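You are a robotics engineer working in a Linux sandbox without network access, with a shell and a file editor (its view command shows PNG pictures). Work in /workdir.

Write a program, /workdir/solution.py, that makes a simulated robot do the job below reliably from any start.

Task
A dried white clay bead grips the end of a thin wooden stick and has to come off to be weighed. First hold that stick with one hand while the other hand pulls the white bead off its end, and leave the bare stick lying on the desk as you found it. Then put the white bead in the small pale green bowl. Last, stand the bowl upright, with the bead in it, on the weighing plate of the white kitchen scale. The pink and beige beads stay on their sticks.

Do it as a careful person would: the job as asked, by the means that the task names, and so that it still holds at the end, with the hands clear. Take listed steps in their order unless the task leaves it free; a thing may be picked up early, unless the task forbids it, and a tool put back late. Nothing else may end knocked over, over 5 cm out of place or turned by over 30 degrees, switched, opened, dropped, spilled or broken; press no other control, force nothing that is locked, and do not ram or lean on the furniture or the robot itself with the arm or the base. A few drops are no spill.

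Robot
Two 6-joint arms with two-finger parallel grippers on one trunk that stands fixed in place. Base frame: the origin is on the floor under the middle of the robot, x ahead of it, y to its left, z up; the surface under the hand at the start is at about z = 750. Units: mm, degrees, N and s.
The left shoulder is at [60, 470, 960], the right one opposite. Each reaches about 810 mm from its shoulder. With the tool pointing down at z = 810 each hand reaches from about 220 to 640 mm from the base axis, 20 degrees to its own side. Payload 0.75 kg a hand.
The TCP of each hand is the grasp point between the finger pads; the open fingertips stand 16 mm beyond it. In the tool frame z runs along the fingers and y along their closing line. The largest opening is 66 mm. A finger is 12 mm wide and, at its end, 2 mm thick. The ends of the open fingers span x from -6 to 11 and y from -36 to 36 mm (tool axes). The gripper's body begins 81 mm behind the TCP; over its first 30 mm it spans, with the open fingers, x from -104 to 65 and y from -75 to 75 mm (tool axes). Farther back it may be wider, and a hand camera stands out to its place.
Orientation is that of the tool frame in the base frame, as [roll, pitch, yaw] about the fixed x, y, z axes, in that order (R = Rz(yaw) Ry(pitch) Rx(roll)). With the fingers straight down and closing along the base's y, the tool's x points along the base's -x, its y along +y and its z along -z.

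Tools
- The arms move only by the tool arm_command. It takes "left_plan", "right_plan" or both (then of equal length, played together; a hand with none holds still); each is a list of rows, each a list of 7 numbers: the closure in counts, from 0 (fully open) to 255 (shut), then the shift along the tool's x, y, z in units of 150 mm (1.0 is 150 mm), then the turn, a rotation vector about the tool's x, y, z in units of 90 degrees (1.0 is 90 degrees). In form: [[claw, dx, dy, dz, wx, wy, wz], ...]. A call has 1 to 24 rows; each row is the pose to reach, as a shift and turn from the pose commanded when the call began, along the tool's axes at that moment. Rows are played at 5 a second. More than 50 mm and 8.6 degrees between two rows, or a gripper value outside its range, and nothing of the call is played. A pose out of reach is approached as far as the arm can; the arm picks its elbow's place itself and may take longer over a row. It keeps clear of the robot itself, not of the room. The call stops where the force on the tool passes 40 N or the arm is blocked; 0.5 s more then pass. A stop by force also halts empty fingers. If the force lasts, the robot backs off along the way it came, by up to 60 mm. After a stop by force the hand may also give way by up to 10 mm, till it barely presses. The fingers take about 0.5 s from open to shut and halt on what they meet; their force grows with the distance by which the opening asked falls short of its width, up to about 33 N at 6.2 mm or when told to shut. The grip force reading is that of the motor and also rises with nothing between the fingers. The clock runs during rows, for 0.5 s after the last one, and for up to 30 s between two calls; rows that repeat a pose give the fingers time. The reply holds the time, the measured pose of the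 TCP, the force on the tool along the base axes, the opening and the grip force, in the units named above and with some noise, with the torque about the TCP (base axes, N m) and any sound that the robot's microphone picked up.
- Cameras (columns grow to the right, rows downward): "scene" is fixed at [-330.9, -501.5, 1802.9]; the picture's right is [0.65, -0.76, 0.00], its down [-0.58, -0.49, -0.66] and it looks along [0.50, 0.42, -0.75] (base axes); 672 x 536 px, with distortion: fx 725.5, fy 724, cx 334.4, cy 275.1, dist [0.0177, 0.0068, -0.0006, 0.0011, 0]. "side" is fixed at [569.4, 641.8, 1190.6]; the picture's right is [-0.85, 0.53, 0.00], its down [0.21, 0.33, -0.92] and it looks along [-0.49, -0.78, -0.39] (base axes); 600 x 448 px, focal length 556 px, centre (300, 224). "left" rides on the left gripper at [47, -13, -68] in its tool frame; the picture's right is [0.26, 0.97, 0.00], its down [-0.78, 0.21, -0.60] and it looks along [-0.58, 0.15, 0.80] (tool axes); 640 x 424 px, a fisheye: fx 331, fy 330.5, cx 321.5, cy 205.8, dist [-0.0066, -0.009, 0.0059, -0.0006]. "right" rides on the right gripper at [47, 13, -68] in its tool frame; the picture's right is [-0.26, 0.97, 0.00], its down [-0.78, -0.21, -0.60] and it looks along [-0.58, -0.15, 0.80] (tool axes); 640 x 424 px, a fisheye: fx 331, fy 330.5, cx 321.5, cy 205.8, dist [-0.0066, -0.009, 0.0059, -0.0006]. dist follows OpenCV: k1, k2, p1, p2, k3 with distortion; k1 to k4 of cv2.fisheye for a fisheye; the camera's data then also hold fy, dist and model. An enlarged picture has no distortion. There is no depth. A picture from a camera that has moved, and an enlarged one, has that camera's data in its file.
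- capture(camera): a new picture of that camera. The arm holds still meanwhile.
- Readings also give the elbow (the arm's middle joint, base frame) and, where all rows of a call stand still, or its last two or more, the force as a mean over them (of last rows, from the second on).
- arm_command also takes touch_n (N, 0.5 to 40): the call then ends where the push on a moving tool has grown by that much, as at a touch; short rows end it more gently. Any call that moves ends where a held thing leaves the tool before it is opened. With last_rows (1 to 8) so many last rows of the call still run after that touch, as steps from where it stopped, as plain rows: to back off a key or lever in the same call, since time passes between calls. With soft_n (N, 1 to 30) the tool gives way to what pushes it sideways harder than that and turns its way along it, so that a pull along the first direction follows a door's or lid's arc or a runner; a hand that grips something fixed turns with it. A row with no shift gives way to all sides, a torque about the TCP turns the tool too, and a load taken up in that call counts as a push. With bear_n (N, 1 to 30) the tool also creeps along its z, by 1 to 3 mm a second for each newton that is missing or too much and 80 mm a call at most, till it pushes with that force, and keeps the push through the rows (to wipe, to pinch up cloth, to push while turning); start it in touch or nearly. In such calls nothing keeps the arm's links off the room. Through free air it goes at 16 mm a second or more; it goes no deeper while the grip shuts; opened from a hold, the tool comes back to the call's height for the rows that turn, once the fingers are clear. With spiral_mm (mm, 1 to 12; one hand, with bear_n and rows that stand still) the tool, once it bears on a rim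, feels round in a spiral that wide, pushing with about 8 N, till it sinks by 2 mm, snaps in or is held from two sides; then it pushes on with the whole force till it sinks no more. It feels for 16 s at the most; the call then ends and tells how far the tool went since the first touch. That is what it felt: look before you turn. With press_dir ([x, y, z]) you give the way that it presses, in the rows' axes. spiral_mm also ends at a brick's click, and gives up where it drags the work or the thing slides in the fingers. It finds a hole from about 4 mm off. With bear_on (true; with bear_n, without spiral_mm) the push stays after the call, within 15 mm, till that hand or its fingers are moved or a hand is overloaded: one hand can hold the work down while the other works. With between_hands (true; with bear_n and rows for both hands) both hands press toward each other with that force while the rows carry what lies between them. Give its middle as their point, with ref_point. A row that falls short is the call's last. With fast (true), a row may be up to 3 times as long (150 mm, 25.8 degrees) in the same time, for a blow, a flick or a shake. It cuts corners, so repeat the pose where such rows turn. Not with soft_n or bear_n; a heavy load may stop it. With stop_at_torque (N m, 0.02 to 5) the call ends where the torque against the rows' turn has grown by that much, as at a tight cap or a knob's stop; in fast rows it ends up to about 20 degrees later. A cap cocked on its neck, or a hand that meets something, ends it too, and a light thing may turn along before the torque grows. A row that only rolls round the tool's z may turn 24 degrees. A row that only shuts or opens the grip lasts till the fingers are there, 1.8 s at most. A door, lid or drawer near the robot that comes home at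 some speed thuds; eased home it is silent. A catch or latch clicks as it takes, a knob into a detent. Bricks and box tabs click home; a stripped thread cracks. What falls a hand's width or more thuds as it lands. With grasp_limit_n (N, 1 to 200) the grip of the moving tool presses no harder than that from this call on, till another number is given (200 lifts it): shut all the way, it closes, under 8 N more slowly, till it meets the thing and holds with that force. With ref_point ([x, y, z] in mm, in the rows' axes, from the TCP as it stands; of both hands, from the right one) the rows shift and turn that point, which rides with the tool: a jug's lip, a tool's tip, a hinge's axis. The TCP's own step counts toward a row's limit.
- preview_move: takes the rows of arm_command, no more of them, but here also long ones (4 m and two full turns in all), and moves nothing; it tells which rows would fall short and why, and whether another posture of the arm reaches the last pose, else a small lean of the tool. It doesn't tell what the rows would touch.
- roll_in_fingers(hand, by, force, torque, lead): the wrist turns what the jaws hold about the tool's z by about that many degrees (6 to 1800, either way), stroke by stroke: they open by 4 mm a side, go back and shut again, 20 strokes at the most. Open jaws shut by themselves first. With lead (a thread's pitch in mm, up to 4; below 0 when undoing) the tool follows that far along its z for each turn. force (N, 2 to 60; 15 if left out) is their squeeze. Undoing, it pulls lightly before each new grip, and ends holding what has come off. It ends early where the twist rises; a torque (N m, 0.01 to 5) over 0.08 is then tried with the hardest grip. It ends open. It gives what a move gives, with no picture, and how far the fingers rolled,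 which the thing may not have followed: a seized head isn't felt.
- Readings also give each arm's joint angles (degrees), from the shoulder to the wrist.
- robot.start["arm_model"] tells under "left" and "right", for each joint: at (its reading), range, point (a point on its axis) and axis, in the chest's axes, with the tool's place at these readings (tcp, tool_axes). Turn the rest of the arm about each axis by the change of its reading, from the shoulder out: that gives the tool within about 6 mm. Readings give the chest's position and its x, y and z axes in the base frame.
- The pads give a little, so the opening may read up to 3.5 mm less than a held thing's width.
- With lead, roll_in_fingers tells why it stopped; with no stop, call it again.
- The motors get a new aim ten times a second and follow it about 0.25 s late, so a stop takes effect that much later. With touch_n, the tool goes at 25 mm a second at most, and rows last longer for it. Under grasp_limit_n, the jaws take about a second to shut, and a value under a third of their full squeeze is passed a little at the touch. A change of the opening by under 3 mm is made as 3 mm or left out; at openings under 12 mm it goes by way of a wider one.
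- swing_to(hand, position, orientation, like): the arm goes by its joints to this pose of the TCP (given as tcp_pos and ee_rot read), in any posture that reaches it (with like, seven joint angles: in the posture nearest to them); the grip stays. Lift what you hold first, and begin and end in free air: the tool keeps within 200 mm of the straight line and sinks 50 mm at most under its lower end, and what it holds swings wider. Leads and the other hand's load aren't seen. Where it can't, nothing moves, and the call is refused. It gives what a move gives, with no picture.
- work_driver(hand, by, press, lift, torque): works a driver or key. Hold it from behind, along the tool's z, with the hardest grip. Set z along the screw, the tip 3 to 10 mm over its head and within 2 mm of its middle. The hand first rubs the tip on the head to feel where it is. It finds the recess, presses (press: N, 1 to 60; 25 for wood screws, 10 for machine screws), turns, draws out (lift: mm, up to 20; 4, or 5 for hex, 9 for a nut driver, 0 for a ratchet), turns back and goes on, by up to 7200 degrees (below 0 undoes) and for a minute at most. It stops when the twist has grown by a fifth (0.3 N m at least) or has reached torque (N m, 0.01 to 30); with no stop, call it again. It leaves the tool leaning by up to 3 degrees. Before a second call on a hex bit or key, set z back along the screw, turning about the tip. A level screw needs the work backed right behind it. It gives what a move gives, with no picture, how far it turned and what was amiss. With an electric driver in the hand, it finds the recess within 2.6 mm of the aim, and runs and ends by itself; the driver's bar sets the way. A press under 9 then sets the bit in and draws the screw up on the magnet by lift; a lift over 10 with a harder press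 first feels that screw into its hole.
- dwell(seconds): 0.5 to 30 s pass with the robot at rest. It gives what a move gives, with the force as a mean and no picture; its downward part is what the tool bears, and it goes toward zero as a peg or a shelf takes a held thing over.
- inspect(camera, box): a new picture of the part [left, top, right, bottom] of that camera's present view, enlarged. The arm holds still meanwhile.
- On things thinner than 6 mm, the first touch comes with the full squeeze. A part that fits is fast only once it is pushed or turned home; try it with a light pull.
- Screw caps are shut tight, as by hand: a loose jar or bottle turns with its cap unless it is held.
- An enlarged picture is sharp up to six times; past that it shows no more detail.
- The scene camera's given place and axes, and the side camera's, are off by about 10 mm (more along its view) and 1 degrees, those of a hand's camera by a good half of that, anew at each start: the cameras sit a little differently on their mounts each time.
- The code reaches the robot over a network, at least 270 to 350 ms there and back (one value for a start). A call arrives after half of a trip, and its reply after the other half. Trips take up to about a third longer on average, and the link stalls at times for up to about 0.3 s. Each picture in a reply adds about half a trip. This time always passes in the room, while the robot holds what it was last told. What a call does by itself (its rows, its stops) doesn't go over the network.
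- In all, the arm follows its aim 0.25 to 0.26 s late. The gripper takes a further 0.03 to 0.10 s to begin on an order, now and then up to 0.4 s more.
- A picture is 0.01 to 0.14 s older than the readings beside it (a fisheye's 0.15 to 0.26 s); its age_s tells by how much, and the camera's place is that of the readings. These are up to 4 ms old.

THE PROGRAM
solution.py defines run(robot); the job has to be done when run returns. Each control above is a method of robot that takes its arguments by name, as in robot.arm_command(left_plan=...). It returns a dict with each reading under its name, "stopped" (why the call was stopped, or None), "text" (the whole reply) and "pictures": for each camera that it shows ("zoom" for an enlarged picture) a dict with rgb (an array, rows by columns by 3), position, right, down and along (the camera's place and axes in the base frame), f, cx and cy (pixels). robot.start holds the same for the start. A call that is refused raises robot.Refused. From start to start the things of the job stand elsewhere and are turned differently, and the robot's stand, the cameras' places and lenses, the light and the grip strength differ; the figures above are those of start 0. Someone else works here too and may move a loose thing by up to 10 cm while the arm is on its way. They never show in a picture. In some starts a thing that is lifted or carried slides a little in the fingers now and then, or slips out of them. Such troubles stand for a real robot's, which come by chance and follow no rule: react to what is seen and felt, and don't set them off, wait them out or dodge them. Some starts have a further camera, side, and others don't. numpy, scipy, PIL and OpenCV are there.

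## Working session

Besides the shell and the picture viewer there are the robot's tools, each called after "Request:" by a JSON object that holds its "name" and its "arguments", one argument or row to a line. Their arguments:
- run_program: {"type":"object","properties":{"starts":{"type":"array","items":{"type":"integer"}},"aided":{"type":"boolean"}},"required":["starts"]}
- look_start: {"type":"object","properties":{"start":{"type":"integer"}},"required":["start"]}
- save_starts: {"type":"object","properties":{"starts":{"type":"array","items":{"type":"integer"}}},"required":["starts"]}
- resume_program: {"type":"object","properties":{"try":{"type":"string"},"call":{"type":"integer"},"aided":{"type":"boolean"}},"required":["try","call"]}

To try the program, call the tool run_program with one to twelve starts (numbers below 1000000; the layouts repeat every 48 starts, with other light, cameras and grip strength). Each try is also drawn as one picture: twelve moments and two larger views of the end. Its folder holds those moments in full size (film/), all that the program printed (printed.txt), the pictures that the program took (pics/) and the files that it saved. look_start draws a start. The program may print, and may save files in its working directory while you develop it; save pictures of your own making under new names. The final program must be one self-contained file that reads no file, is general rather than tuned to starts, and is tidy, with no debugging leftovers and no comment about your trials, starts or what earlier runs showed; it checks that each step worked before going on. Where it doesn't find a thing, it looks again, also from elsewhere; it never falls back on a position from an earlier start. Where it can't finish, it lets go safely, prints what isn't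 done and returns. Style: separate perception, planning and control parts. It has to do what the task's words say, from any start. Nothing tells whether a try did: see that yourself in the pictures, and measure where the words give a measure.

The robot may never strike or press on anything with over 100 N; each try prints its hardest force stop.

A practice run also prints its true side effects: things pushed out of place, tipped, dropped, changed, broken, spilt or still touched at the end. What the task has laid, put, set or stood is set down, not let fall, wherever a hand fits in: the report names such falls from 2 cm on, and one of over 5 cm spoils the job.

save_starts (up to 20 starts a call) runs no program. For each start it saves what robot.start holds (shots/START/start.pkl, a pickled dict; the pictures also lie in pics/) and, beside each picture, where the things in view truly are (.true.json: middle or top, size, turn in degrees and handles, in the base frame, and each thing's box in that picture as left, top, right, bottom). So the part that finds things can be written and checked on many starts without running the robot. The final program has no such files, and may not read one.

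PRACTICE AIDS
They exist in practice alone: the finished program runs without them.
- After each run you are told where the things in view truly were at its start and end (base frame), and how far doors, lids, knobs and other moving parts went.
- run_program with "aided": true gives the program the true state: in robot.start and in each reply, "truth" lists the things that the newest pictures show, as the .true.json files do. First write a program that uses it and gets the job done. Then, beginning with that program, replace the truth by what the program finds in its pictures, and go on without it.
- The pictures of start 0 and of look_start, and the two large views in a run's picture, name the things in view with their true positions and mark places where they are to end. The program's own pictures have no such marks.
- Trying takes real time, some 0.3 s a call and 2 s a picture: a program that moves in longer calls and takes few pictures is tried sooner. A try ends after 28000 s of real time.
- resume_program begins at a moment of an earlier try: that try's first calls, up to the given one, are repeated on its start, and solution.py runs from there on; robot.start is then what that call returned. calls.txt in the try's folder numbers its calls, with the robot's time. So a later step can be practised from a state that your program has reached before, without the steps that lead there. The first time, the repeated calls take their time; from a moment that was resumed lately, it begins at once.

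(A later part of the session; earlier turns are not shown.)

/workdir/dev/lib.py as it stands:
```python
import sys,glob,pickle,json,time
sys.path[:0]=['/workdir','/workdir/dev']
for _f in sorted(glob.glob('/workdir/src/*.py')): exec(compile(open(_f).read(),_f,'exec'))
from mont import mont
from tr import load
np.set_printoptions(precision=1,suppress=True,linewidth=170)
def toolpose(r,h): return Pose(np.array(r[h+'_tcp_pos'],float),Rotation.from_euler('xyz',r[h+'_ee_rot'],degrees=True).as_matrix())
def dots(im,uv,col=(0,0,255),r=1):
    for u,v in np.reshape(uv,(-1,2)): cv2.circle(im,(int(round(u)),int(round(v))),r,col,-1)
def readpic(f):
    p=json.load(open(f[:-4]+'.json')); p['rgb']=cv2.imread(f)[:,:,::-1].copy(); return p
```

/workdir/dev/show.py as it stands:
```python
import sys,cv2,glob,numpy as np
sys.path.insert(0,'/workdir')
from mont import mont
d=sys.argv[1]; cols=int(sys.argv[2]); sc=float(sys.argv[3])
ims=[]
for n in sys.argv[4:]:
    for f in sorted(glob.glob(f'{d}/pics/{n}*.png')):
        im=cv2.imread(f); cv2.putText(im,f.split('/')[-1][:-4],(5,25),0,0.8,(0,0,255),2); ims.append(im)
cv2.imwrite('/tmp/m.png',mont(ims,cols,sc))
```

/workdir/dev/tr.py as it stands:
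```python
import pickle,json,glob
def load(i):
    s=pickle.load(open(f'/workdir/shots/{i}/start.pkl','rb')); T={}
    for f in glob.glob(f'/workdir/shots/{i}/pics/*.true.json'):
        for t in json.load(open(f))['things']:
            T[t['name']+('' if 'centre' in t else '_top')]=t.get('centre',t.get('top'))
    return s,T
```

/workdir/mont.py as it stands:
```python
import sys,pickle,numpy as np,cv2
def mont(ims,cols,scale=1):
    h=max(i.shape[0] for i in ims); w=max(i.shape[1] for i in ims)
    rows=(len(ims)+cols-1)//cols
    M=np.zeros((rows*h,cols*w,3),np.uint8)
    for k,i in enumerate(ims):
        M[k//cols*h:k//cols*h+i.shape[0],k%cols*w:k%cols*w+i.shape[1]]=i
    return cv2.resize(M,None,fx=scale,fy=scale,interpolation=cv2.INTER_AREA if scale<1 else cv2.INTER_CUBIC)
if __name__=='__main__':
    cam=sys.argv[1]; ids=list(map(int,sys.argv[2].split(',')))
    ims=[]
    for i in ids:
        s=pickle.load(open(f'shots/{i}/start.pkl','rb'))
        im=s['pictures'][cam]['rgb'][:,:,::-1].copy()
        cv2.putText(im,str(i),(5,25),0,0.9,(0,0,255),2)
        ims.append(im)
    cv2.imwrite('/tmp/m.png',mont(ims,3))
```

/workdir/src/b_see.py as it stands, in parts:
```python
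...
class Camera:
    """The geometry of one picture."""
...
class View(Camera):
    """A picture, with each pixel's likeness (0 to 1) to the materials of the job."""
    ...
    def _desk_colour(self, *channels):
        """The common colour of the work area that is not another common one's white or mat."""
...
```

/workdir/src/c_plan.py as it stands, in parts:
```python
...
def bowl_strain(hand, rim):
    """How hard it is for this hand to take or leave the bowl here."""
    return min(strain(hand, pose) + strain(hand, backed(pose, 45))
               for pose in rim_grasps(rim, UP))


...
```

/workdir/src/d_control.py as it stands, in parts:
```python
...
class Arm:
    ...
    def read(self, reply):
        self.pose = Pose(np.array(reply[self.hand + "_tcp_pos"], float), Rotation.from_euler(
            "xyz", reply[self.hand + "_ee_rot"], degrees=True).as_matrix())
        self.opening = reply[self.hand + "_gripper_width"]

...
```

View /tmp/m1.png

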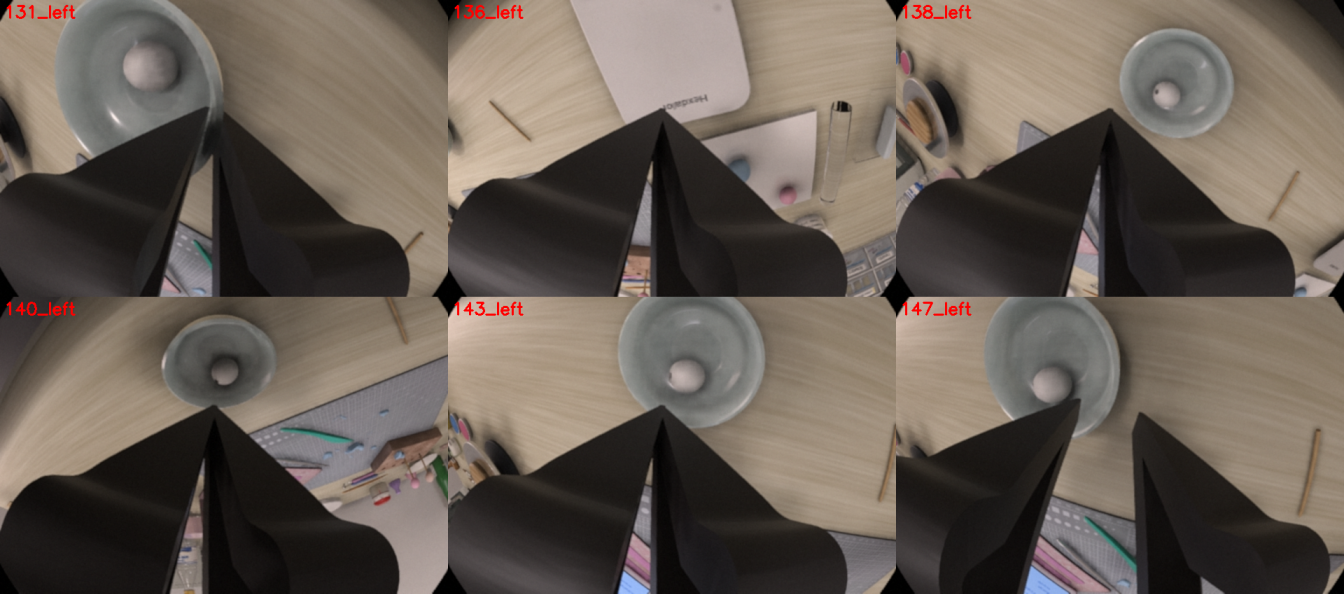

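View /tmp/m2.png

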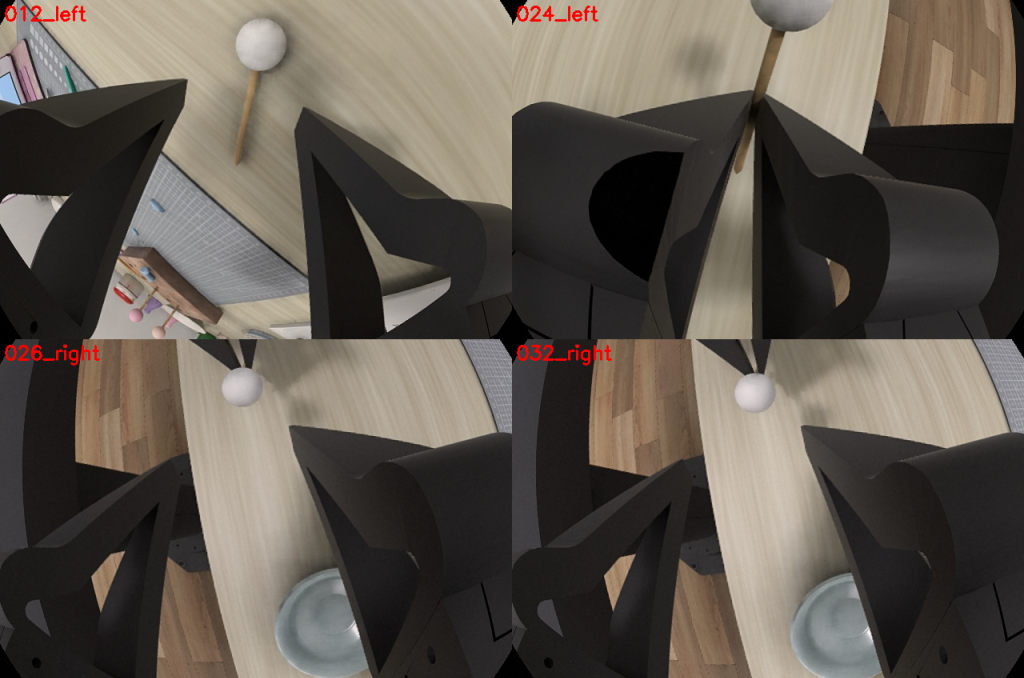

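```bash
cd /workdir; python3 dev/show.py runs/009_start12 2 0.8 155 160 161 168; cat > /tmp/t1.py <<'E'
exec(open('/workdir/dev/lib.py').read())
def deskcol(p):
    v=Camera(p); log = np.log(cv2.GaussianBlur(p["rgb"].astype(np.float32), (0, 0), 0.8) + 4)
    light = log.mean(2); blue = log[..., 2] - (log[..., 0] + log[..., 1]) / 2; green = log[..., 1] - log[..., 0]
    return View._desk_colour(v,light,blue,green)
np.set_printoptions(precision=2)
for s in range(1,13):
    out={}
    for f in sorted(glob.glob(f'runs/009_start{s}/pics/*.png')):
        c=f.split('_')[-1][:-4]; out.setdefault(c,[]).append(deskcol(readpic(f)))
    for c,v in out.items():
        v=np.array(v); print(s,c,len(v),'first',v[0],'med',np.median(v,0),'min',v.min(0),'max',v.max(0))
E
python3 /tmp/t1.py
```

```text
1 left 6 first [ 5.3  -0.06  0.01] med [ 5.18 -0.06  0.02] min [ 5.05 -0.07  0.01] max [ 5.3  -0.06  0.02]
1 right 26 first [ 5.28 -0.15 -0.06] med [ 5.25 -0.14 -0.06] min [ 5.12 -0.15 -0.06] max [ 5.35 -0.14 -0.06]
1 scene 3 first [ 5.18 -0.14 -0.06] med [ 5.18 -0.13 -0.06] min [ 5.18 -0.14 -0.06] max [ 5.19 -0.13 -0.06]
1 side 1 first [ 5.27 -0.11 -0.03] med [ 5.27 -0.11 -0.03] min [ 5.27 -0.11 -0.03] max [ 5.27 -0.11 -0.03]
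2 left 14 first [ 5.12 -0.12 -0.05] med [ 5.06 -0.1  -0.04] min [ 4.98 -0.12 -0.05] max [ 5.19 -0.1  -0.04]
2 right 16 first [ 5.26 -0.11 -0.03] med [ 5.14 -0.1  -0.03] min [ 5.04 -0.12 -0.04] max [ 5.26 -0.1  -0.03]
2 scene 5 first [ 5.19 -0.07 -0.  ] med [ 5.17 -0.07 -0.  ] min [ 5.13 -0.07 -0.  ] max [ 5.19 -0.07 -0.  ]
2 side 1 first [ 5.23 -0.1  -0.05] med [ 5.23 -0.1  -0.05] min [ 5.23 -0.1  -0.05] max [ 5.23 -0.1  -0.05]
3 left 14 first [ 5.23 -0.17 -0.07] med [ 5.18 -0.17 -0.07] min [ 5.04 -0.17 -0.07] max [ 5.28 -0.15 -0.07]
3 right 15 first [ 5.09 -0.17 -0.07] med [ 5.09 -0.17 -0.07] min [ 4.98 -0.18 -0.07] max [ 5.19 -0.16 -0.07]
3 scene 6 first [ 4.99 -0.19 -0.08] med [ 4.98 -0.19 -0.08] min [ 4.96 -0.19 -0.08] max [ 4.99 -0.19 -0.08]
3 side 1 first [ 5.17 -0.18 -0.05] med [ 5.17 -0.18 -0.05] min [ 5.17 -0.18 -0.05] max [ 5.17 -0.18 -0.05]
4 left 14 first [ 5.2  -0.15 -0.08] med [ 5.13 -0.14 -0.08] min [ 5.   -0.15 -0.08] max [ 5.27 -0.14 -0.07]
4 right 8 first [ 5.33 -0.15 -0.06] med [ 5.26 -0.14 -0.06] min [ 5.14 -0.15 -0.06] max [ 5.36 -0.14 -0.06]
4 scene 5 first [ 5.25 -0.13 -0.07] med [ 5.26 -0.13 -0.07] min [ 5.25 -0.13 -0.07] max [ 5.28 -0.13 -0.07]
4 side 1 first [ 5.21 -0.11 -0.05] med [ 5.21 -0.11 -0.05] min [ 5.21 -0.11 -0.05] max [ 5.21 -0.11 -0.05]
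5 left 14 first [ 5.16 -0.13 -0.06] med [ 5.17 -0.13 -0.06] min [ 5.09 -0.13 -0.06] max [ 5.21 -0.12 -0.05]
5 right 18 first [ 5.07 -0.13 -0.04] med [ 5.08 -0.13 -0.04] min [ 4.96 -0.13 -0.04] max [ 5.2  -0.12 -0.04]
5 scene 6 first [ 4.96 -0.09 -0.02] med [ 4.97 -0.09 -0.02] min [ 4.94 -0.09 -0.02] max [ 4.98 -0.09 -0.01]
5 side 1 first [ 5.21 -0.12 -0.02] med [ 5.21 -0.12 -0.02] min [ 5.21 -0.12 -0.02] max [ 5.21 -0.12 -0.02]
6 left 4 first [ 5.16 -0.11 -0.03] med [ 5.05 -0.11 -0.03] min [ 5.   -0.12 -0.03] max [ 5.16 -0.11 -0.03]
6 right 1 first [ 5.19 -0.16 -0.05] med [ 5.19 -0.16 -0.05] min [ 5.19 -0.16 -0.05] max [ 5.19 -0.16 -0.05]
6 scene 2 first [ 5.21 -0.09 -0.02] med [ 5.2  -0.09 -0.02] min [ 5.2  -0.09 -0.02] max [ 5.21 -0.09 -0.02]
6 side 1 first [ 4.97 -0.12 -0.02] med [ 4.97 -0.12 -0.02] min [ 4.97 -0.12 -0.02] max [ 4.97 -0.12 -0.02]
7 left 14 first [ 5.18 -0.08  0.01] med [ 5.08 -0.08  0.01] min [ 4.98 -0.09  0.  ] max [ 5.18 -0.07  0.01]
7 right 17 first [ 5.18 -0.28 -0.19] med [ 5.16 -0.27 -0.18] min [ 4.41 -0.28 -0.19] max [ 5.28 -0.11 -0.16]
7 scene 5 first [ 5.19 -0.07 -0.01] med [ 5.18 -0.07 -0.01] min [ 5.16 -0.08 -0.01] max [ 5.19 -0.07 -0.01]
7 side 1 first [ 5.11 -0.13 -0.04] med [ 5.11 -0.13 -0.04] min [ 5.11 -0.13 -0.04] max [ 5.11 -0.13 -0.04]
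8 left 4 first [ 5.28 -0.21 -0.08] med [ 5.27 -0.21 -0.08] min [ 5.26 -0.21 -0.08] max [ 5.28 -0.21 -0.08]
8 right 1 first [ 5.27 -0.18 -0.05] med [ 5.27 -0.18 -0.05] min [ 5.27 -0.18 -0.05] max [ 5.27 -0.18 -0.05]
8 scene 2 first [ 5.26 -0.19 -0.07] med [ 5.25 -0.19 -0.07] min [ 5.25 -0.19 -0.07] max [ 5.26 -0.19 -0.07]
8 side 1 first [ 5.18 -0.18 -0.06] med [ 5.18 -0.18 -0.06] min [ 5.18 -0.18 -0.06] max [ 5.18 -0.18 -0.06]
9 left 12 first [ 5.07 -0.17 -0.06] med [ 4.77 -0.34 -0.19] min [ 4.63 -0.35 -0.2 ] max [ 5.08 -0.16 -0.06]
9 right 9 first [ 5.07 -0.14 -0.06] med [ 4.75 -0.33 -0.21] min [ 4.66 -0.34 -0.21] max [ 5.07 -0.14 -0.06]
9 scene 2 first [ 5.03 -0.11 -0.02] med [ 5.04 -0.11 -0.02] min [ 5.03 -0.11 -0.02] max [ 5.06 -0.11 -0.02]
9 side 1 first [ 4.84 -0.32 -0.18] med [ 4.84 -0.32 -0.18] min [ 4.84 -0.32 -0.18] max [ 4.84 -0.32 -0.18]
10 left 14 first [ 4.95 -0.07 -0.  ] med [ 4.97 -0.07 -0.  ] min [ 4.87 -0.07 -0.  ] max [ 5.03 -0.05 -0.  ]
10 right 8 first [ 5.2  -0.1  -0.04] med [ 5.08 -0.1  -0.05] min [ 4.92 -0.11 -0.05] max [ 5.2  -0.1  -0.04]
10 scene 5 first [ 5.03 -0.15 -0.09] med [ 5.03 -0.15 -0.09] min [ 5.03 -0.15 -0.09] max [ 5.04 -0.14 -0.09]
10 side 1 first [ 5.12 -0.1  -0.03] med [ 5.12 -0.1  -0.03] min [ 5.12 -0.1  -0.03] max [ 5.12 -0.1  -0.03]
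11 left 14 first [ 5.23 -0.1  -0.01] med [ 5.19 -0.1  -0.01] min [ 5.08 -0.11 -0.01] max [ 5.27 -0.09 -0.01]
11 right 8 first [ 5.09 -0.14 -0.06] med [ 5.06 -0.14 -0.06] min [ 5.   -0.14 -0.06] max [ 5.1  -0.14 -0.06]
11 scene 5 first [ 5.13 -0.09 -0.03] med [ 5.14 -0.09 -0.03] min [ 5.12 -0.09 -0.03] max [ 5.15 -0.09 -0.03]
11 side 1 first [ 5.06 -0.1  -0.02] med [ 5.06 -0.1  -0.02] min [ 5.06 -0.1  -0.02] max [ 5.06 -0.1  -0.02]
12 left 20 first [ 4.82 -0.19 -0.11] med [ 4.98 -0.19 -0.11] min [ 4.82 -0.2  -0.11] max [ 5.14 -0.16 -0.1 ]
12 right 17 first [ 4.97 -0.19 -0.09] med [ 4.96 -0.19 -0.09] min [ 4.86 -0.2  -0.1 ] max [ 5.05 -0.18 -0.09]
12 scene 6 first [ 4.92 -0.11 -0.02] med [ 4.92 -0.11 -0.02] min [ 4.89 -0.11 -0.02] max [ 4.92 -0.11 -0.02]
12 side 1 first [ 5.01 -0.09  0.  ] med [ 5.01 -0.09  0.  ] min [ 5.01 -0.09  0.  ] max [ 5.01 -0.09  0.  ]
```

View /tmp/m.png

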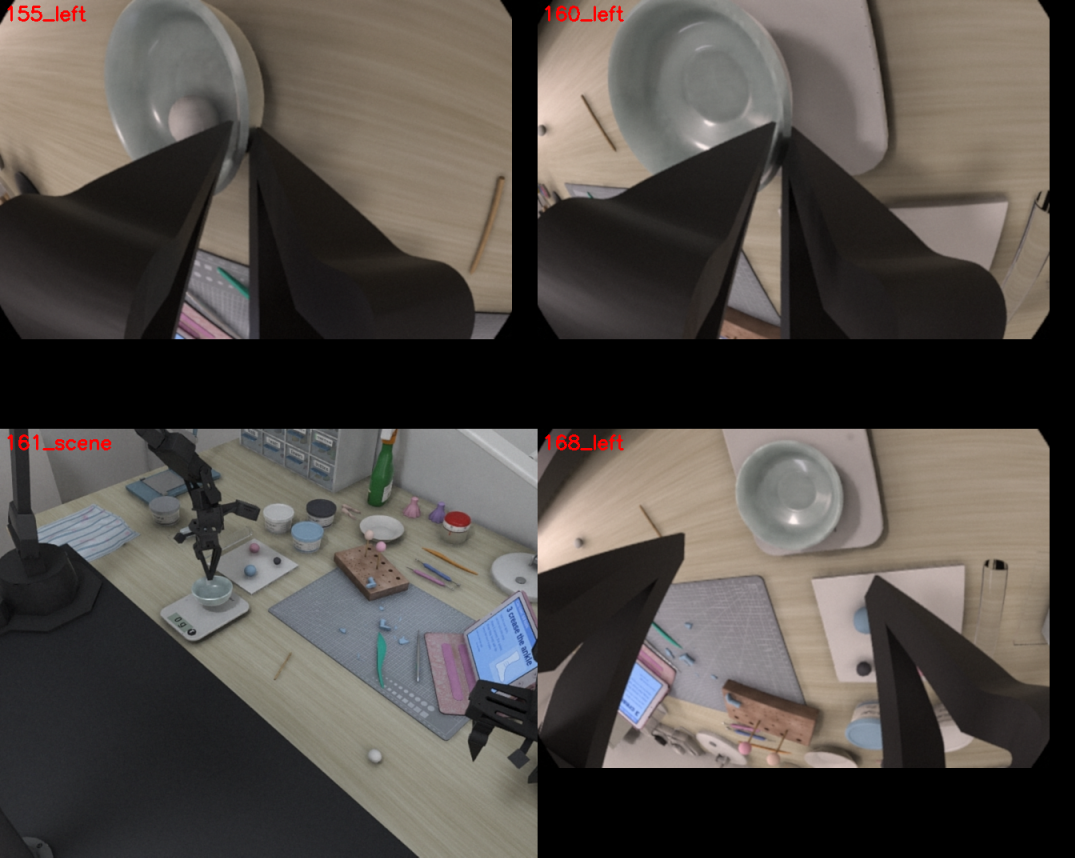

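```bash
cd /workdir; cat > /tmp/t2.py <<'E'
exec(open('/workdir/dev/lib.py').read())
L=pickle.load(open(sys.argv[1]+'/log.pkl','rb')); h=sys.argv[2]
for n,name,kw,r in L:
    if int(sys.argv[3])<=n<=int(sys.argv[4]):
        if h+'_tcp_pos' in r: print(n,name,len(kw.get(h+'_plan',[])),r.get('t'),r[h+'_tcp_pos'],r[h+'_ee_rot'],'w',r[h+'_gripper_width'],'g',r[h+'_grasp_force'],r[h+'_force'], [l for l in r['text'].split('\n') if 'sound' in l or 'heard' in l], [k for k in r if not k.startswith(('left','right','chest')) and k not in('t','text','stopped')])
        else: print(n,name,kw,list(r))
E
python3 /tmp/t2.py runs/009_start12 left 103 111;  python3 /tmp/t2.py runs/009_start12 left 123 137; sed -n '1,5p' runs/009_start12/calls.txt; python3 - <<'E'
import pickle
L=pickle.load(open('/workdir/runs/009_start12/log.pkl','rb'))
print(L[108][3]['text'])
E
```

```text
103 arm_command 2 167.8 [282.5, -105.0, 786.4] [-161.4, 0.6, -170.1] w 22.1 g 0.0 [-0.9, 3.7, 2.3] [] []
104 arm_command 3 169.7 [282.7, -104.6, 786.1] [-161.5, 0.7, -170.0] w 3.8 g 32.8 [-3.8, 9.6, 3.7] [] []
105 arm_command 4 171.4 [282.2, -103.7, 794.0] [-162.3, 0.6, -170.0] w 3.8 g 33.0 [1.6, -2.9, -10.4] [] []
106 arm_command 3 172.8 [282.5, -103.7, 800.0] [-161.9, 0.7, -170.0] w 3.8 g 33.4 [6.5, -15.6, -8.3] [] []
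107 arm_command 2 174.1 [282.0, -104.2, 804.9] [-161.4, 0.6, -170.0] w 3.8 g 33.7 [11.2, -28.9, -6.3] [] []
108 capture {'camera': 'left'} ['stopped', 'text', 'taken']
109 arm_command 19 176.9 [299.7, -14.8, 807.9] [-164.7, 1.0, 173.4] w 0.0 g 25.6 [1.0, -1.6, -0.3] [] ['stopped in row 5 (left hand)']
110 arm_command 2 178.2 [299.8, -14.2, 827.6] [-165.6, 0.7, 173.4] w 0.0 g 24.7 [-1.1, 2.8, -8.7] [] []
111 arm_command 13 181.7 [327.7, 300.6, 891.2] [-178.6, 0.6, 148.1] w 0.0 g 25.3 [11.0, -9.3, -4.0] [] []
123 arm_command 6 203.2 [295.2, -55.6, 791.4] [-161.3, 1.1, 169.8] w 21.9 g 0.1 [-5.7, 10.5, 4.7] [] []
124 arm_command 3 204.7 [293.3, -51.9, 784.8] [-161.7, 0.8, 170.2] w 21.9 g 0.0 [2.1, -5.2, 6.0] [] []
125 arm_command 3 206.3 [293.6, -51.2, 784.0] [-161.6, 0.5, 170.5] w 4.3 g 32.6 [-1.9, 2.2, 6.3] [] []
126 arm_command 4 208.0 [293.2, -48.9, 796.0] [-161.9, 0.2, 170.3] w 4.3 g 32.6 [4.3, -9.1, -9.6] [] []
127 arm_command 2 209.2 [292.9, -47.6, 796.9] [-162.4, -0.1, 170.4] w 4.3 g 32.5 [0.1, 0.6, -9.3] [] []
128 arm_command 2 210.5 [293.8, -52.0, 802.4] [-161.5, 0.7, 170.9] w 4.3 g 33.4 [6.9, -11.9, -7.9] [] []
129 capture {'camera': 'left'} ['stopped', 'text', 'taken']
130 arm_command 16 215.2 [329.2, 181.4, 804.8] [-160.7, 0.6, 150.3] w 4.3 g 33.0 [11.2, -10.0, -9.8] [] []
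131 arm_command 2 216.5 [329.3, 181.8, 822.4] [-160.5, 0.7, 150.1] w 4.3 g 32.4 [-2.7, 0.0, -11.3] [] []
132 arm_command 11 219.6 [353.4, 331.9, 820.4] [-160.7, 1.0, 150.6] w 4.3 g 33.2 [12.1, -4.6, -8.3] [] []
133 capture {'camera': 'left'} ['stopped', 'text', 'taken']
134 capture {'camera': 'scene'} ['stopped', 'text', 'taken']
135 arm_command 4 222.4 [356.2, 333.6, 805.3] [-161.3, 1.2, 150.7] w 4.3 g 33.1 [3.5, 2.2, 15.1] [] []
136 arm_command 1 223.4 [356.4, 333.2, 805.4] [-161.2, 1.3, 150.7] w 4.3 g 33.2 [7.1, 0.2, -0.2] [] []
137 arm_command 3 225.5 [356.3, 333.2, 805.4] [-161.2, 1.4, 150.7] w 18.4 g 0.0 [2.7, -1.0, 0.2] [] []
1 2.0 s arm_command
2 5.1 s arm_command
3 5.4 s capture
4 10.6 s arm_command
5 11.0 s capture
t: 176.9
left_tcp_pos: [299.7, -14.8, 807.9]
left_ee_rot: [-164.7, 1.0, 173.4]
left_force: [1.0, -1.6, -0.3]
left_ft_torque: [0.07, 0.11, 0.0]
left_gripper_width: 0.0
left_grasp_force: 25.6
left_joint angles: [60.7, 39.7, 0.0, 80.9, 11.2, 47.0, 47.2]
left_elbow: [175.9, 263.0, 1153.0]
right_tcp_pos: [309.3, -338.8, 933.1]
right_ee_rot: [179.5, 0.4, -152.1]
right_force: [5.5, 3.8, 2.7]
right_ft_torque: [-0.1, 0.29, -0.03]
right_gripper_width: 65.9
right_grasp_force: 0.0
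right_joint angles: [27.4, -9.1, 0.0, 125.4, 0.5, 63.3, -0.8]
right_elbow: [69.9, -464.9, 1266.0]
left joints allow a turn about the tool's z of: [220.0, -120.0]
chest position: [-0.1, 0.1, 960.3]
chest axes: [[1.0, 0.0, 0.0], [0.0, 1.0, 0.0], [0.0, 0.0, 1.0]]
stopped in row 5 (left hand): the held thing left the tool; the commanded pose is now the measured one
```

```bash
cd /workdir; grep -n "see\|MISS\|While" runs/009_start1/printed.txt | cut -c1-150 | sed -n '5,30p'; ls runs/009_start1/pics | grep png | tr '\n' ' '; echo; for s in 6 8; do head -18 runs/009_start$s/printed.txt | tail -11| cut -c1-170; done;  for s in 1 2 3 4 5 7 10 11 12; do grep -B1 -A1 "grip left (0,)" runs/009_start$s/printed.txt | head -3 | cut -c1-170; done
```

```text
22:   23 see white bead [342.5   3.2 804.7] h 0.0 fit 0.81 out 0.96 [0. 0.]
24:   25 see white bead [341.7   3.9 806.7] h 0.0 fit 0.87 out 0.88 [0. 0.]
26:   27 see white bead [341.3   3.9 807.9] h 0.0 fit 0.86 out 0.85 [0. 0.]
38:   40 see bare stick [329.8  26.  752. ] h 22.3 fit 0.71 out 0.71 [0. 0.]
42:   45 see bowl [ 236.1 -103.3  781.2] h 0.0 fit 0.68 out 0.60 [-1.8  1.9]
44:   47 MISS bowl [ 232.1 -110.3  783. ] [235.3 -97.4 766.6] fit 0.54 out 0.14
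45:While trying to put the bead in the bowl: the bowl went out of sight.
47:   49 see bowl [ 235.9 -103.6  781.5] h 0.0 fit 0.67 out 0.54 [-0.8  3.7]
49:   51 MISS bowl [ 231.9 -110.6  783. ] [ 261.6 -105.5  729.6] fit 0.54 out 0.43
50:While trying to put the bead in the bowl: the bowl went out of sight.
52:   53 see bowl [ 235.8 -103.6  781.7] h 0.0 fit 0.67 out 0.57 [-0.4  4. ]
54:   55 MISS bowl [ 231.8 -110.6  783. ] [ 239.5 -100.7  762.6] fit 0.54 out 0.17
55:While trying to put the bead in the bowl: the bowl went out of sight.
57:   57 see bowl [ 236.1 -103.9  781.5] h 0.0 fit 0.67 out 0.58 [-0.7  3.5]
59:   59 see bowl [ 234.  -107.8  773.6] h 0.0 fit 0.54 out 0.36 [ -0.8 -24.9]
61:   61 see bowl [ 230.5 -101.2  777.5] h 0.0 fit 0.46 out 0.27 [0.4 0.4]
63:   63 MISS bowl [ 228.5 -115.2  783. ] [ 232.  -132.4  805. ] fit 0.46 out 0.00
64:While trying to put the bead in the bowl: the bowl went out of sight.
67:   66 see bowl [ 235.5 -103.7  781.4] h 0.0 fit 0.68 out 0.57 [-1.4  2.6]
69:   68 see bowl [ 240.  -117.5  768.4] h 0.0 fit 0.54 out 0.38 [ 15.1 -37.6]
71:   70 see bowl [ 232.4 -110.1  773.5] h 0.0 fit 0.49 out 0.42 [  0.3 -35.6]
73:   72 see bowl [ 231.3 -102.3  780.6] h 0.0 fit 0.50 out 0.41 [-0.7  0.4]
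75:   74 MISS bowl [ 229.3 -116.3  783. ] [ 247.4 -126.6  782.1] fit 0.47 out 0.00
76:While trying to put the bead in the bowl: the bowl went out of sight.
79:   77 see bowl [ 236.  -103.5  781.6] h 0.0 fit 0.68 out 0.58 [-1.3  3.4]
81:   79 MISS bowl [ 232.  -107.5  783. ] [ 253.  -100.   731.8] fit 0.55 out 0.39
000_left.png 000_right.png 000_scene.png 000_side.png 004_scene.png 007_left.png 010_left.png 012_left.png 025_left.png 027_right.png 030_right.png 032_right.png 034_right.png 051_left.png 054_scene.png 058_right.png 061_right.png 063_right.png 066_right.png 068_right.png 071_right.png 073_right.png 076_right.png 078_right.png 080_right.png 084_right.png 086_right.png 089_right.png 091_right.png 093_right.png 097_right.png 099_right.png 101_right.png 104_right.png 106_right.png 108_right.png 
    9 see stick with the white bead [300.3  33.5 754.1] h 15.2 fit 0.82 out 1.00 [0. 0.]
   10 grip left (20,) w 19.9 g 0.1
   11 mv t=24 l [341.4  45.  774.1] e [-0.2  0.3  0.5] dq [ 0.  -0.1  0.1 -0.1  0.  -0.2] F [-9.9, 13.7, 4.5] w 19.9 q [-56 -34  65   0  59 -72]
   12 mv t=26 l [341.6  44.7 762.2] e [-0.  -0.   6.6] dq [ 0.1 -0.7 -0.1 -0.2  0.8  0.3] F [-2.7, 2.4, 16.2] w 21.1 q [-56 -32  65   0  57 -71]
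   STOP 13 t: 27.1
left_tcp_pos: [342.2, 44.2, 761.5]
left_ee_rot: [-179.7, -0.1, -164.5]
left_force: [-1.5, 1.8, -1.3]
left_mean force: [-4.01, 4.83, 16.43]
left_ft_torque: [-0.31, -0.12, 0.03]
left_gripper_width: 4.8
    9 see stick with the white bead [297.8  78.  757.5] h 22.0 fit 0.67 out 1.00 [0. 0.]
   10 grip left (20,) w 20.0 g 0.0
   11 mv t=25 l [336.5  93.3 778.2] e [-1.  -0.7  1.2] dq [-0.1 -0.4  0.4 -0.  -0.5 -0.2] F [-9.4, 10.9, 5.3] w 20.0 q [-54 -41  79   0  52 -76]
   12 mv t=27 l [337.1  94.7 764.7] e [-0.4  0.7  5.7] dq [ 0.  -0.8  0.2 -0.   0.6 -0. ] F [-3.7, 3.7, 18.3] w 21.6 q [-54 -40  79   0  50 -76]
   STOP 13 t: 28.0
left_tcp_pos: [337.3, 95.5, 764.2]
left_ee_rot: [179.9, 0.1, -158.1]
left_force: [1.1, -1.0, -1.2]
left_mean force: [-6.37, 7.73, 20.58]
left_ft_torque: [-0.37, -0.16, 0.05]
left_gripper_width: 5.5
   12 mv t=28 l [333.4  29.6 768. ] e [ 0.5 -0.5  6. ] dq [ 0.  -0.7  0.1 -0.1  0.3  0.3] F [3.8, -5.8, 16.4] w 18.7 q [-58 -32  63   0  59 -80]
   13 grip left (0,) w 2.6 g 29.9
   14 mv t=32 l [332.9  32.  786.6] e [-0.   1.9 -4.4] dq [ 0.   0.6 -0.3  0.3  0.4 -0.1] F [-0.7, 0.9, -9.6] w 2.6 q [-58 -34  62   0  62 -81]
   13 mv t=29 l [336.   -4.4 768.3] e [0.8 0.2 5.1] dq [-0.  -0.6  0.1  0.3  0.4 -0.1] F [-5.2, 7.3, 12.1] w 20.9 q [-60 -26  50   0  65 -87]
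   14 grip left (0,) w 2.2 g 33.2
   15 mv t=32 l [336.8  -5.  786. ] e [ 1.6 -0.4 -6.2] dq [ 0.1  1.1 -0.9 -0.1  0.1 -0.1] F [6.2, -8.9, -7.6] w 2.2 q [-60 -27  49   0  68 -87]
   12 mv t=27 l [337.1  36.1 765.6] e [ 0.7 -0.3  5.4] dq [ 0.  -0.7  0.2  0.1  0.2 -0.2] F [2.4, -6.1, 15.2] w 20.8 q [-57 -32  64   0  58 -82]
   13 grip left (0,) w 2.2 g 33.3
   14 mv t=30 l [335.5  39.9 782.2] e [-0.9  3.5 -7. ] dq [ 0.1  0.5  0.5  0.1 -0.3 -0.2] F [1.5, -0.7, -9.7] w 2.2 q [-57 -34  64   0  61 -82]
   12 mv t=27 l [337.3  39.5 767. ] e [0.3 1.6 6. ] dq [ 0.1 -0.7  0.   0.1  0.9  0.5] F [-6.8, 10.1, 15.6] w 18.6 q [-57 -33  64   0  59 -79]
   13 grip left (0,) w 2.2 g 32.8
   14 mv t=31 l [337.8  38.6 784.2] e [ 0.8  0.7 -5.8] dq [ 0.1  1.  -0.7  0.   0.4  0.1] F [0.3, 1.8, -8.9] w 2.2 q [-57 -34  63   0  61 -80]
   12 mv t=27 l [339.2  91.1 765.3] e [ 1.  -0.6  6.5] dq [ 0.1 -0.8 -0.  -0.1  0.5  0.3] F [-0.7, 0.7, 17.0] w 20.7 q [-54 -39  78   0  51 -76]
   13 grip left (0,) w 2.7 g 33.0
   14 mv t=31 l [338.   93.8 784.1] e [-0.2  2.1 -3.7] dq [ 0.2  0.3  0.2 -0.2 -0.2 -0. ] F [-0.2, 2.7, -8.4] w 2.7 q [-53 -42  78   0  54 -76]
   12 mv t=27 l [338.9  -8.8 767.1] e [1.7 0.3 7. ] dq [ 0.1 -0.9  0.4  0.4  0.   0.1] F [-4.1, 5.8, 12.6] w 20.5 q [-60 -25  48   0  66 -81]
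   13 grip left (0,) w 2.3 g 33.2
   14 mv t=31 l [336.1  -8.1 782.4] e [-1.1  1.  -6.7] dq [-0.1  0.5  0.3  0.2 -0.6  0.1] F [3.4, -6.0, -8.6] w 2.6 q [-60 -26  48   0  68 -81]
   12 mv t=26 l [337.3  35.6 765.9] e [0.8 0.2 4.3] dq [ 0.1 -0.6  0.3 -0.1  0.   0. ] F [4.5, -6.2, 12.0] w 20.6 q [-57 -32  64   0  58 -78]
   13 grip left (0,) w 2.6 g 29.2
   14 mv t=30 l [336.   38.2 783.2] e [-0.5  2.8 -7.4] dq [ 0.2  0.7  0.2 -0.2 -0.2  0.2] F [-1.3, 2.6, -8.7] w 2.6 q [-57 -34  63   0  61 -78]
   12 mv t=28 l [389.5  42.3 767.6] e [0.6 0.  4.6] dq [ 0.1 -0.4 -0.3 -0.2  0.7  0.2] F [4.4, -6.2, 12.9] w 20.9 q [-52 -27  54   0  64 -71]
   13 grip left (0,) w 2.5 g 31.0
   14 mv t=31 l [389.4  44.5 784.8] e [ 0.5  2.2 -7.2] dq [ 0.2  0.9 -0.3 -0.1  0.2  0.2] F [-1.1, 2.0, -9.1] w 2.5 q [-52 -29  53   0  66 -71]
   12 mv t=27 l [337.   84.6 765.6] e [1.1 0.6 5.1] dq [ 0.2 -0.8  0.4 -0.1  0.   0.4] F [-0.8, 0.3, 14.9] w 19.2 q [-54 -39  77   0  51 -76]
   13 grip left (0,) w 2.4 g 32.7
   14 mv t=31 l [335.9  86.2 785.7] e [ 0.   2.2 -3.8] dq [ 0.2  0.3  0.4 -0.1 -0.4  0.3] F [1.7, -0.4, -9.4] w 2.4 q [-54 -41  77   0  54 -76]
```

```bash
cd /workdir; cat > /tmp/t3.py <<'E'
exec(open('/workdir/dev/lib.py').read())
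ims=[]
for n in ['058','061','078','080']:
    p=readpic(f'runs/009_start1/pics/{n}_right.png'); v=View(p)
    ims.append(p['rgb'][:,:,::-1].copy())
    m=np.dstack([v.maps['white'],v.maps['glaze'],v.maps['mat']])*v.lit[...,None]
    ims.append((m*255).astype(np.uint8))
cv2.imwrite('/tmp/m.png',mont(ims,4,0.6))
E
python3 /tmp/t3.py
```

```text
(no output)
```

View /tmp/m.png

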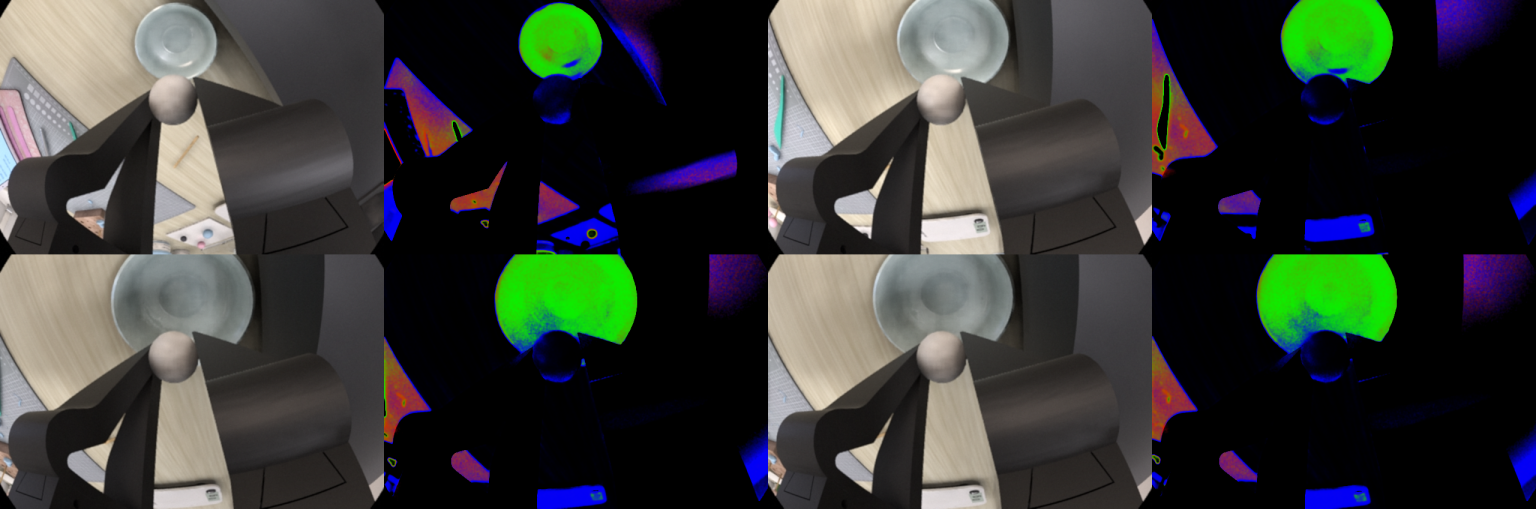

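```bash
cd /workdir; cat > /tmp/t4.py <<'E'
exec(open('/workdir/dev/lib.py').read())
t=time.time()
ys=range(-220,121,20)
for hand in ('left','right'):
    print(hand); print('    ',' '.join('%4d'%y for y in ys))
    for x in range(220,481,20):
        print(x,' ',' '.join('%4.0f'%bowl_strain(hand,np.array([x,y,783.])) for y in ys))
print(time.time()-t)
E
python3 /tmp/t4.py; grep -h "While\|see bowl" runs/009_start2/printed.txt | cut -c1-150 | sed -n '9,22p';  grep -h "While\|see bowl" runs/009_start7/printed.txt | cut -c1-150 | sed -n '9,22p'; python3 - <<'E'
import json,glob
for i in range(48):
    t=json.load(open(glob.glob(f'/workdir/shots/{i}/pics/*scene.true.json')[0]))
    if i==0: print(json.dumps(t)[:1500])
E
```

```text
left
     -220 -200 -180 -160 -140 -120 -100  -80  -60  -40  -20    0   20   40   60   80  100  120
220    inf  inf   18    0    0    0    0    0    0    0    0    0    0    0    0    0    0    0
240    inf  inf   17    0    0    0    0    0    0    0    0    0    0    0    0    0    0    0
260    inf  inf   22    2    0    0    0    0    0    0    0    0    0    0    0    0    0    0
280    inf  inf  inf    6    0    0    0    0    0    0    0    0    0    0    0    0    0    0
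300    inf  inf  inf   12    0    0    0    0    0    0    0    0    0    0    0    0    0    0
320    inf  inf  inf   22    2    0    0    0    0    0    0    0    0    0    0    0    0    0
340    inf  inf  inf  inf    8    0    0    0    0    0    0    0    0    0    0    0    0    0
360    inf  inf  inf  inf   20    1    0    0    0    0    0    0    0    0    0    0    0    0
380    inf  inf  inf  inf  inf    8    0    0    0    0    0    0    0    0    0    0    0    0
400    inf  inf  inf  inf  inf   21    2    0    0    0    0    0    0    0    0    0    0    0
420    inf  inf  inf  inf  inf  inf   12    0    0    0    0    0    0    0    0    0    0    0
440    inf  inf  inf  inf  inf  inf  inf    6    0    0    0    0    0    0    0    0    0    0
460    inf  inf  inf  inf  inf  inf  inf   20    2    0    0    0    0    0    0    0    0    0
480    inf  inf  inf  inf  inf  inf  inf  inf   15    0    0    0    0    0    0    0    0    0
right
     -220 -200 -180 -160 -140 -120 -100  -80  -60  -40  -20    0   20   40   60   80  100  120
220      0    0    0    0    0    0    0    0    0    0    0    0    0    0    0    0    0    0
240      0    0    0    0    0    0    0    0    0    0    0    0    0    0    0    0    0    0
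260      0    0    0    0    0    0    0    0    0    0    0    0    0    0    0    0    0    0
280      0    0    0    0    0    0    0    0    0    0    0    0    0    0    0    0    0    0
300      0    0    0    0    0    0    0    0    0    0    0    0    0    0    0    0    0    0
320      0    0    0    0    0    0    0    0    0    0    0    0    0    0    0    0    0    0
340      0    0    0    0    0    0    0    0    0    0    0    0    0    0    0    0    0    0
360      0    0    0    0    0    0    0    0    0    0    0    0    0    0    0    0    0    1
380      0    0    0    0    0    0    0    0    0    0    0    0    0    0    0    0    0    8
400      0    0    0    0    0    0    0    0    0    0    0    0    0    0    0    0    2   21
420      0    0    0    0    0    0    0    0    0    0    0    0    0    0    0    0   12  inf
440      0    0    0    0    0    0    0    0    0    0    0    0    0    0    0    6  inf  inf
460      0    0    0    0    0    0    0    0    0    0    0    0    0    0    2   20  inf  inf
480      0    0    0    0    0    0    0    0    0    0    0    0    0    0   15  inf  inf  inf
8.502166986465454
While trying to stand the bowl on the scale: out of reach.
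While trying to stand the bowl on the scale: out of reach.
While trying to stand the bowl on the scale: out of reach.
While trying to stand the bowl on the scale: out of reach.
While trying to stand the bowl on the scale: out of reach.
While trying to stand the bowl on the scale: out of reach.
While trying to stand the bowl on the scale: out of reach.
While trying to stand the bowl on the scale: out of reach.
   84 see bowl [ 241.  -155.6  780.6] h 0.0 fit 0.62 out 0.90 [  6.8 -28.4]
While trying to stand the bowl on the scale: out of reach.
While trying to stand the bowl on the scale: out of reach.
While trying to stand the bowl on the scale: out of reach.
While trying to stand the bowl on the scale: out of reach.
While trying to stand the bowl on the scale: out of reach.
While trying to stand the bowl on the scale: out of reach.
While trying to stand the bowl on the scale: out of reach.
{"time_s": 0.0, "things": [{"name": "white bead stick", "centre": [333.0, -14.0, 756.0], "size": [4.0, 4.0, 79.0], "yaw": -90.0, "tilt": 84, "foot_top_z": [749.0, 762.0], "box": [354, 287, 365, 311]}, {"name": "white clay bead", "centre": [296.0, -29.0, 760.0], "size": [21.0, 21.0, 23.0], "yaw": -90.0, "tilt": 84, "foot_top_z": [746.0, 774.0], "box": [347, 310, 358, 322]}, {"name": "bead bowl", "top": [319.0, -279.0, 757.0], "size": [41.0, 41.0], "yaw": 56.0}, {"name": "bead bowl", "centre": [319.0, -279.0, 767.0], "size": [84.0, 82.0, 33.0], "yaw": 56.0, "tilt": 0, "foot_top_z": [750.0, 783.0], "box": [452, 358, 504, 403]}, {"name": "kitchen scale pan", "top": [328.0, 200.0, 768.0], "size": [96.0, 80.0], "yaw": -90.0}, {"name": "tablet next key", "centre": [557.0, -368.0, 852.0], "handles": [[556.0, -367.0, 853.0]], "moves": "slides", "axis": [0.58, -0.61, -0.54], "now": -0.0, "shut_open":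 [0.0, 1.0]}, {"name": "tablet back key", "centre": [545.0, -356.0, 827.0], "handles": [[545.0, -355.0, 828.0]], "moves": "slides", "axis": [0.58, -0.61, -0.54], "now": -0.0, "shut_open": [0.0, 1.0]}, {"name": "tablet power key", "centre": [527.0, -337.0, 787.0], "handles": [[527.0, -336.0, 787.0]], "moves": "slides", "axis": [0.58, -0.61, -0.54], "now": -0.0, "shut_open": [0.0, 1.0]}, {"name": "white tablet", "centre": [608.0, -294.0, 818.0], "size": [200.0, 135.0, 7.0], "yaw": -136.0, "tilt": 57, "foot_top_z": [760.0, 877.0], "box": [536, 225, 587, 287]}, {"name": "tablet holder", "centre
```

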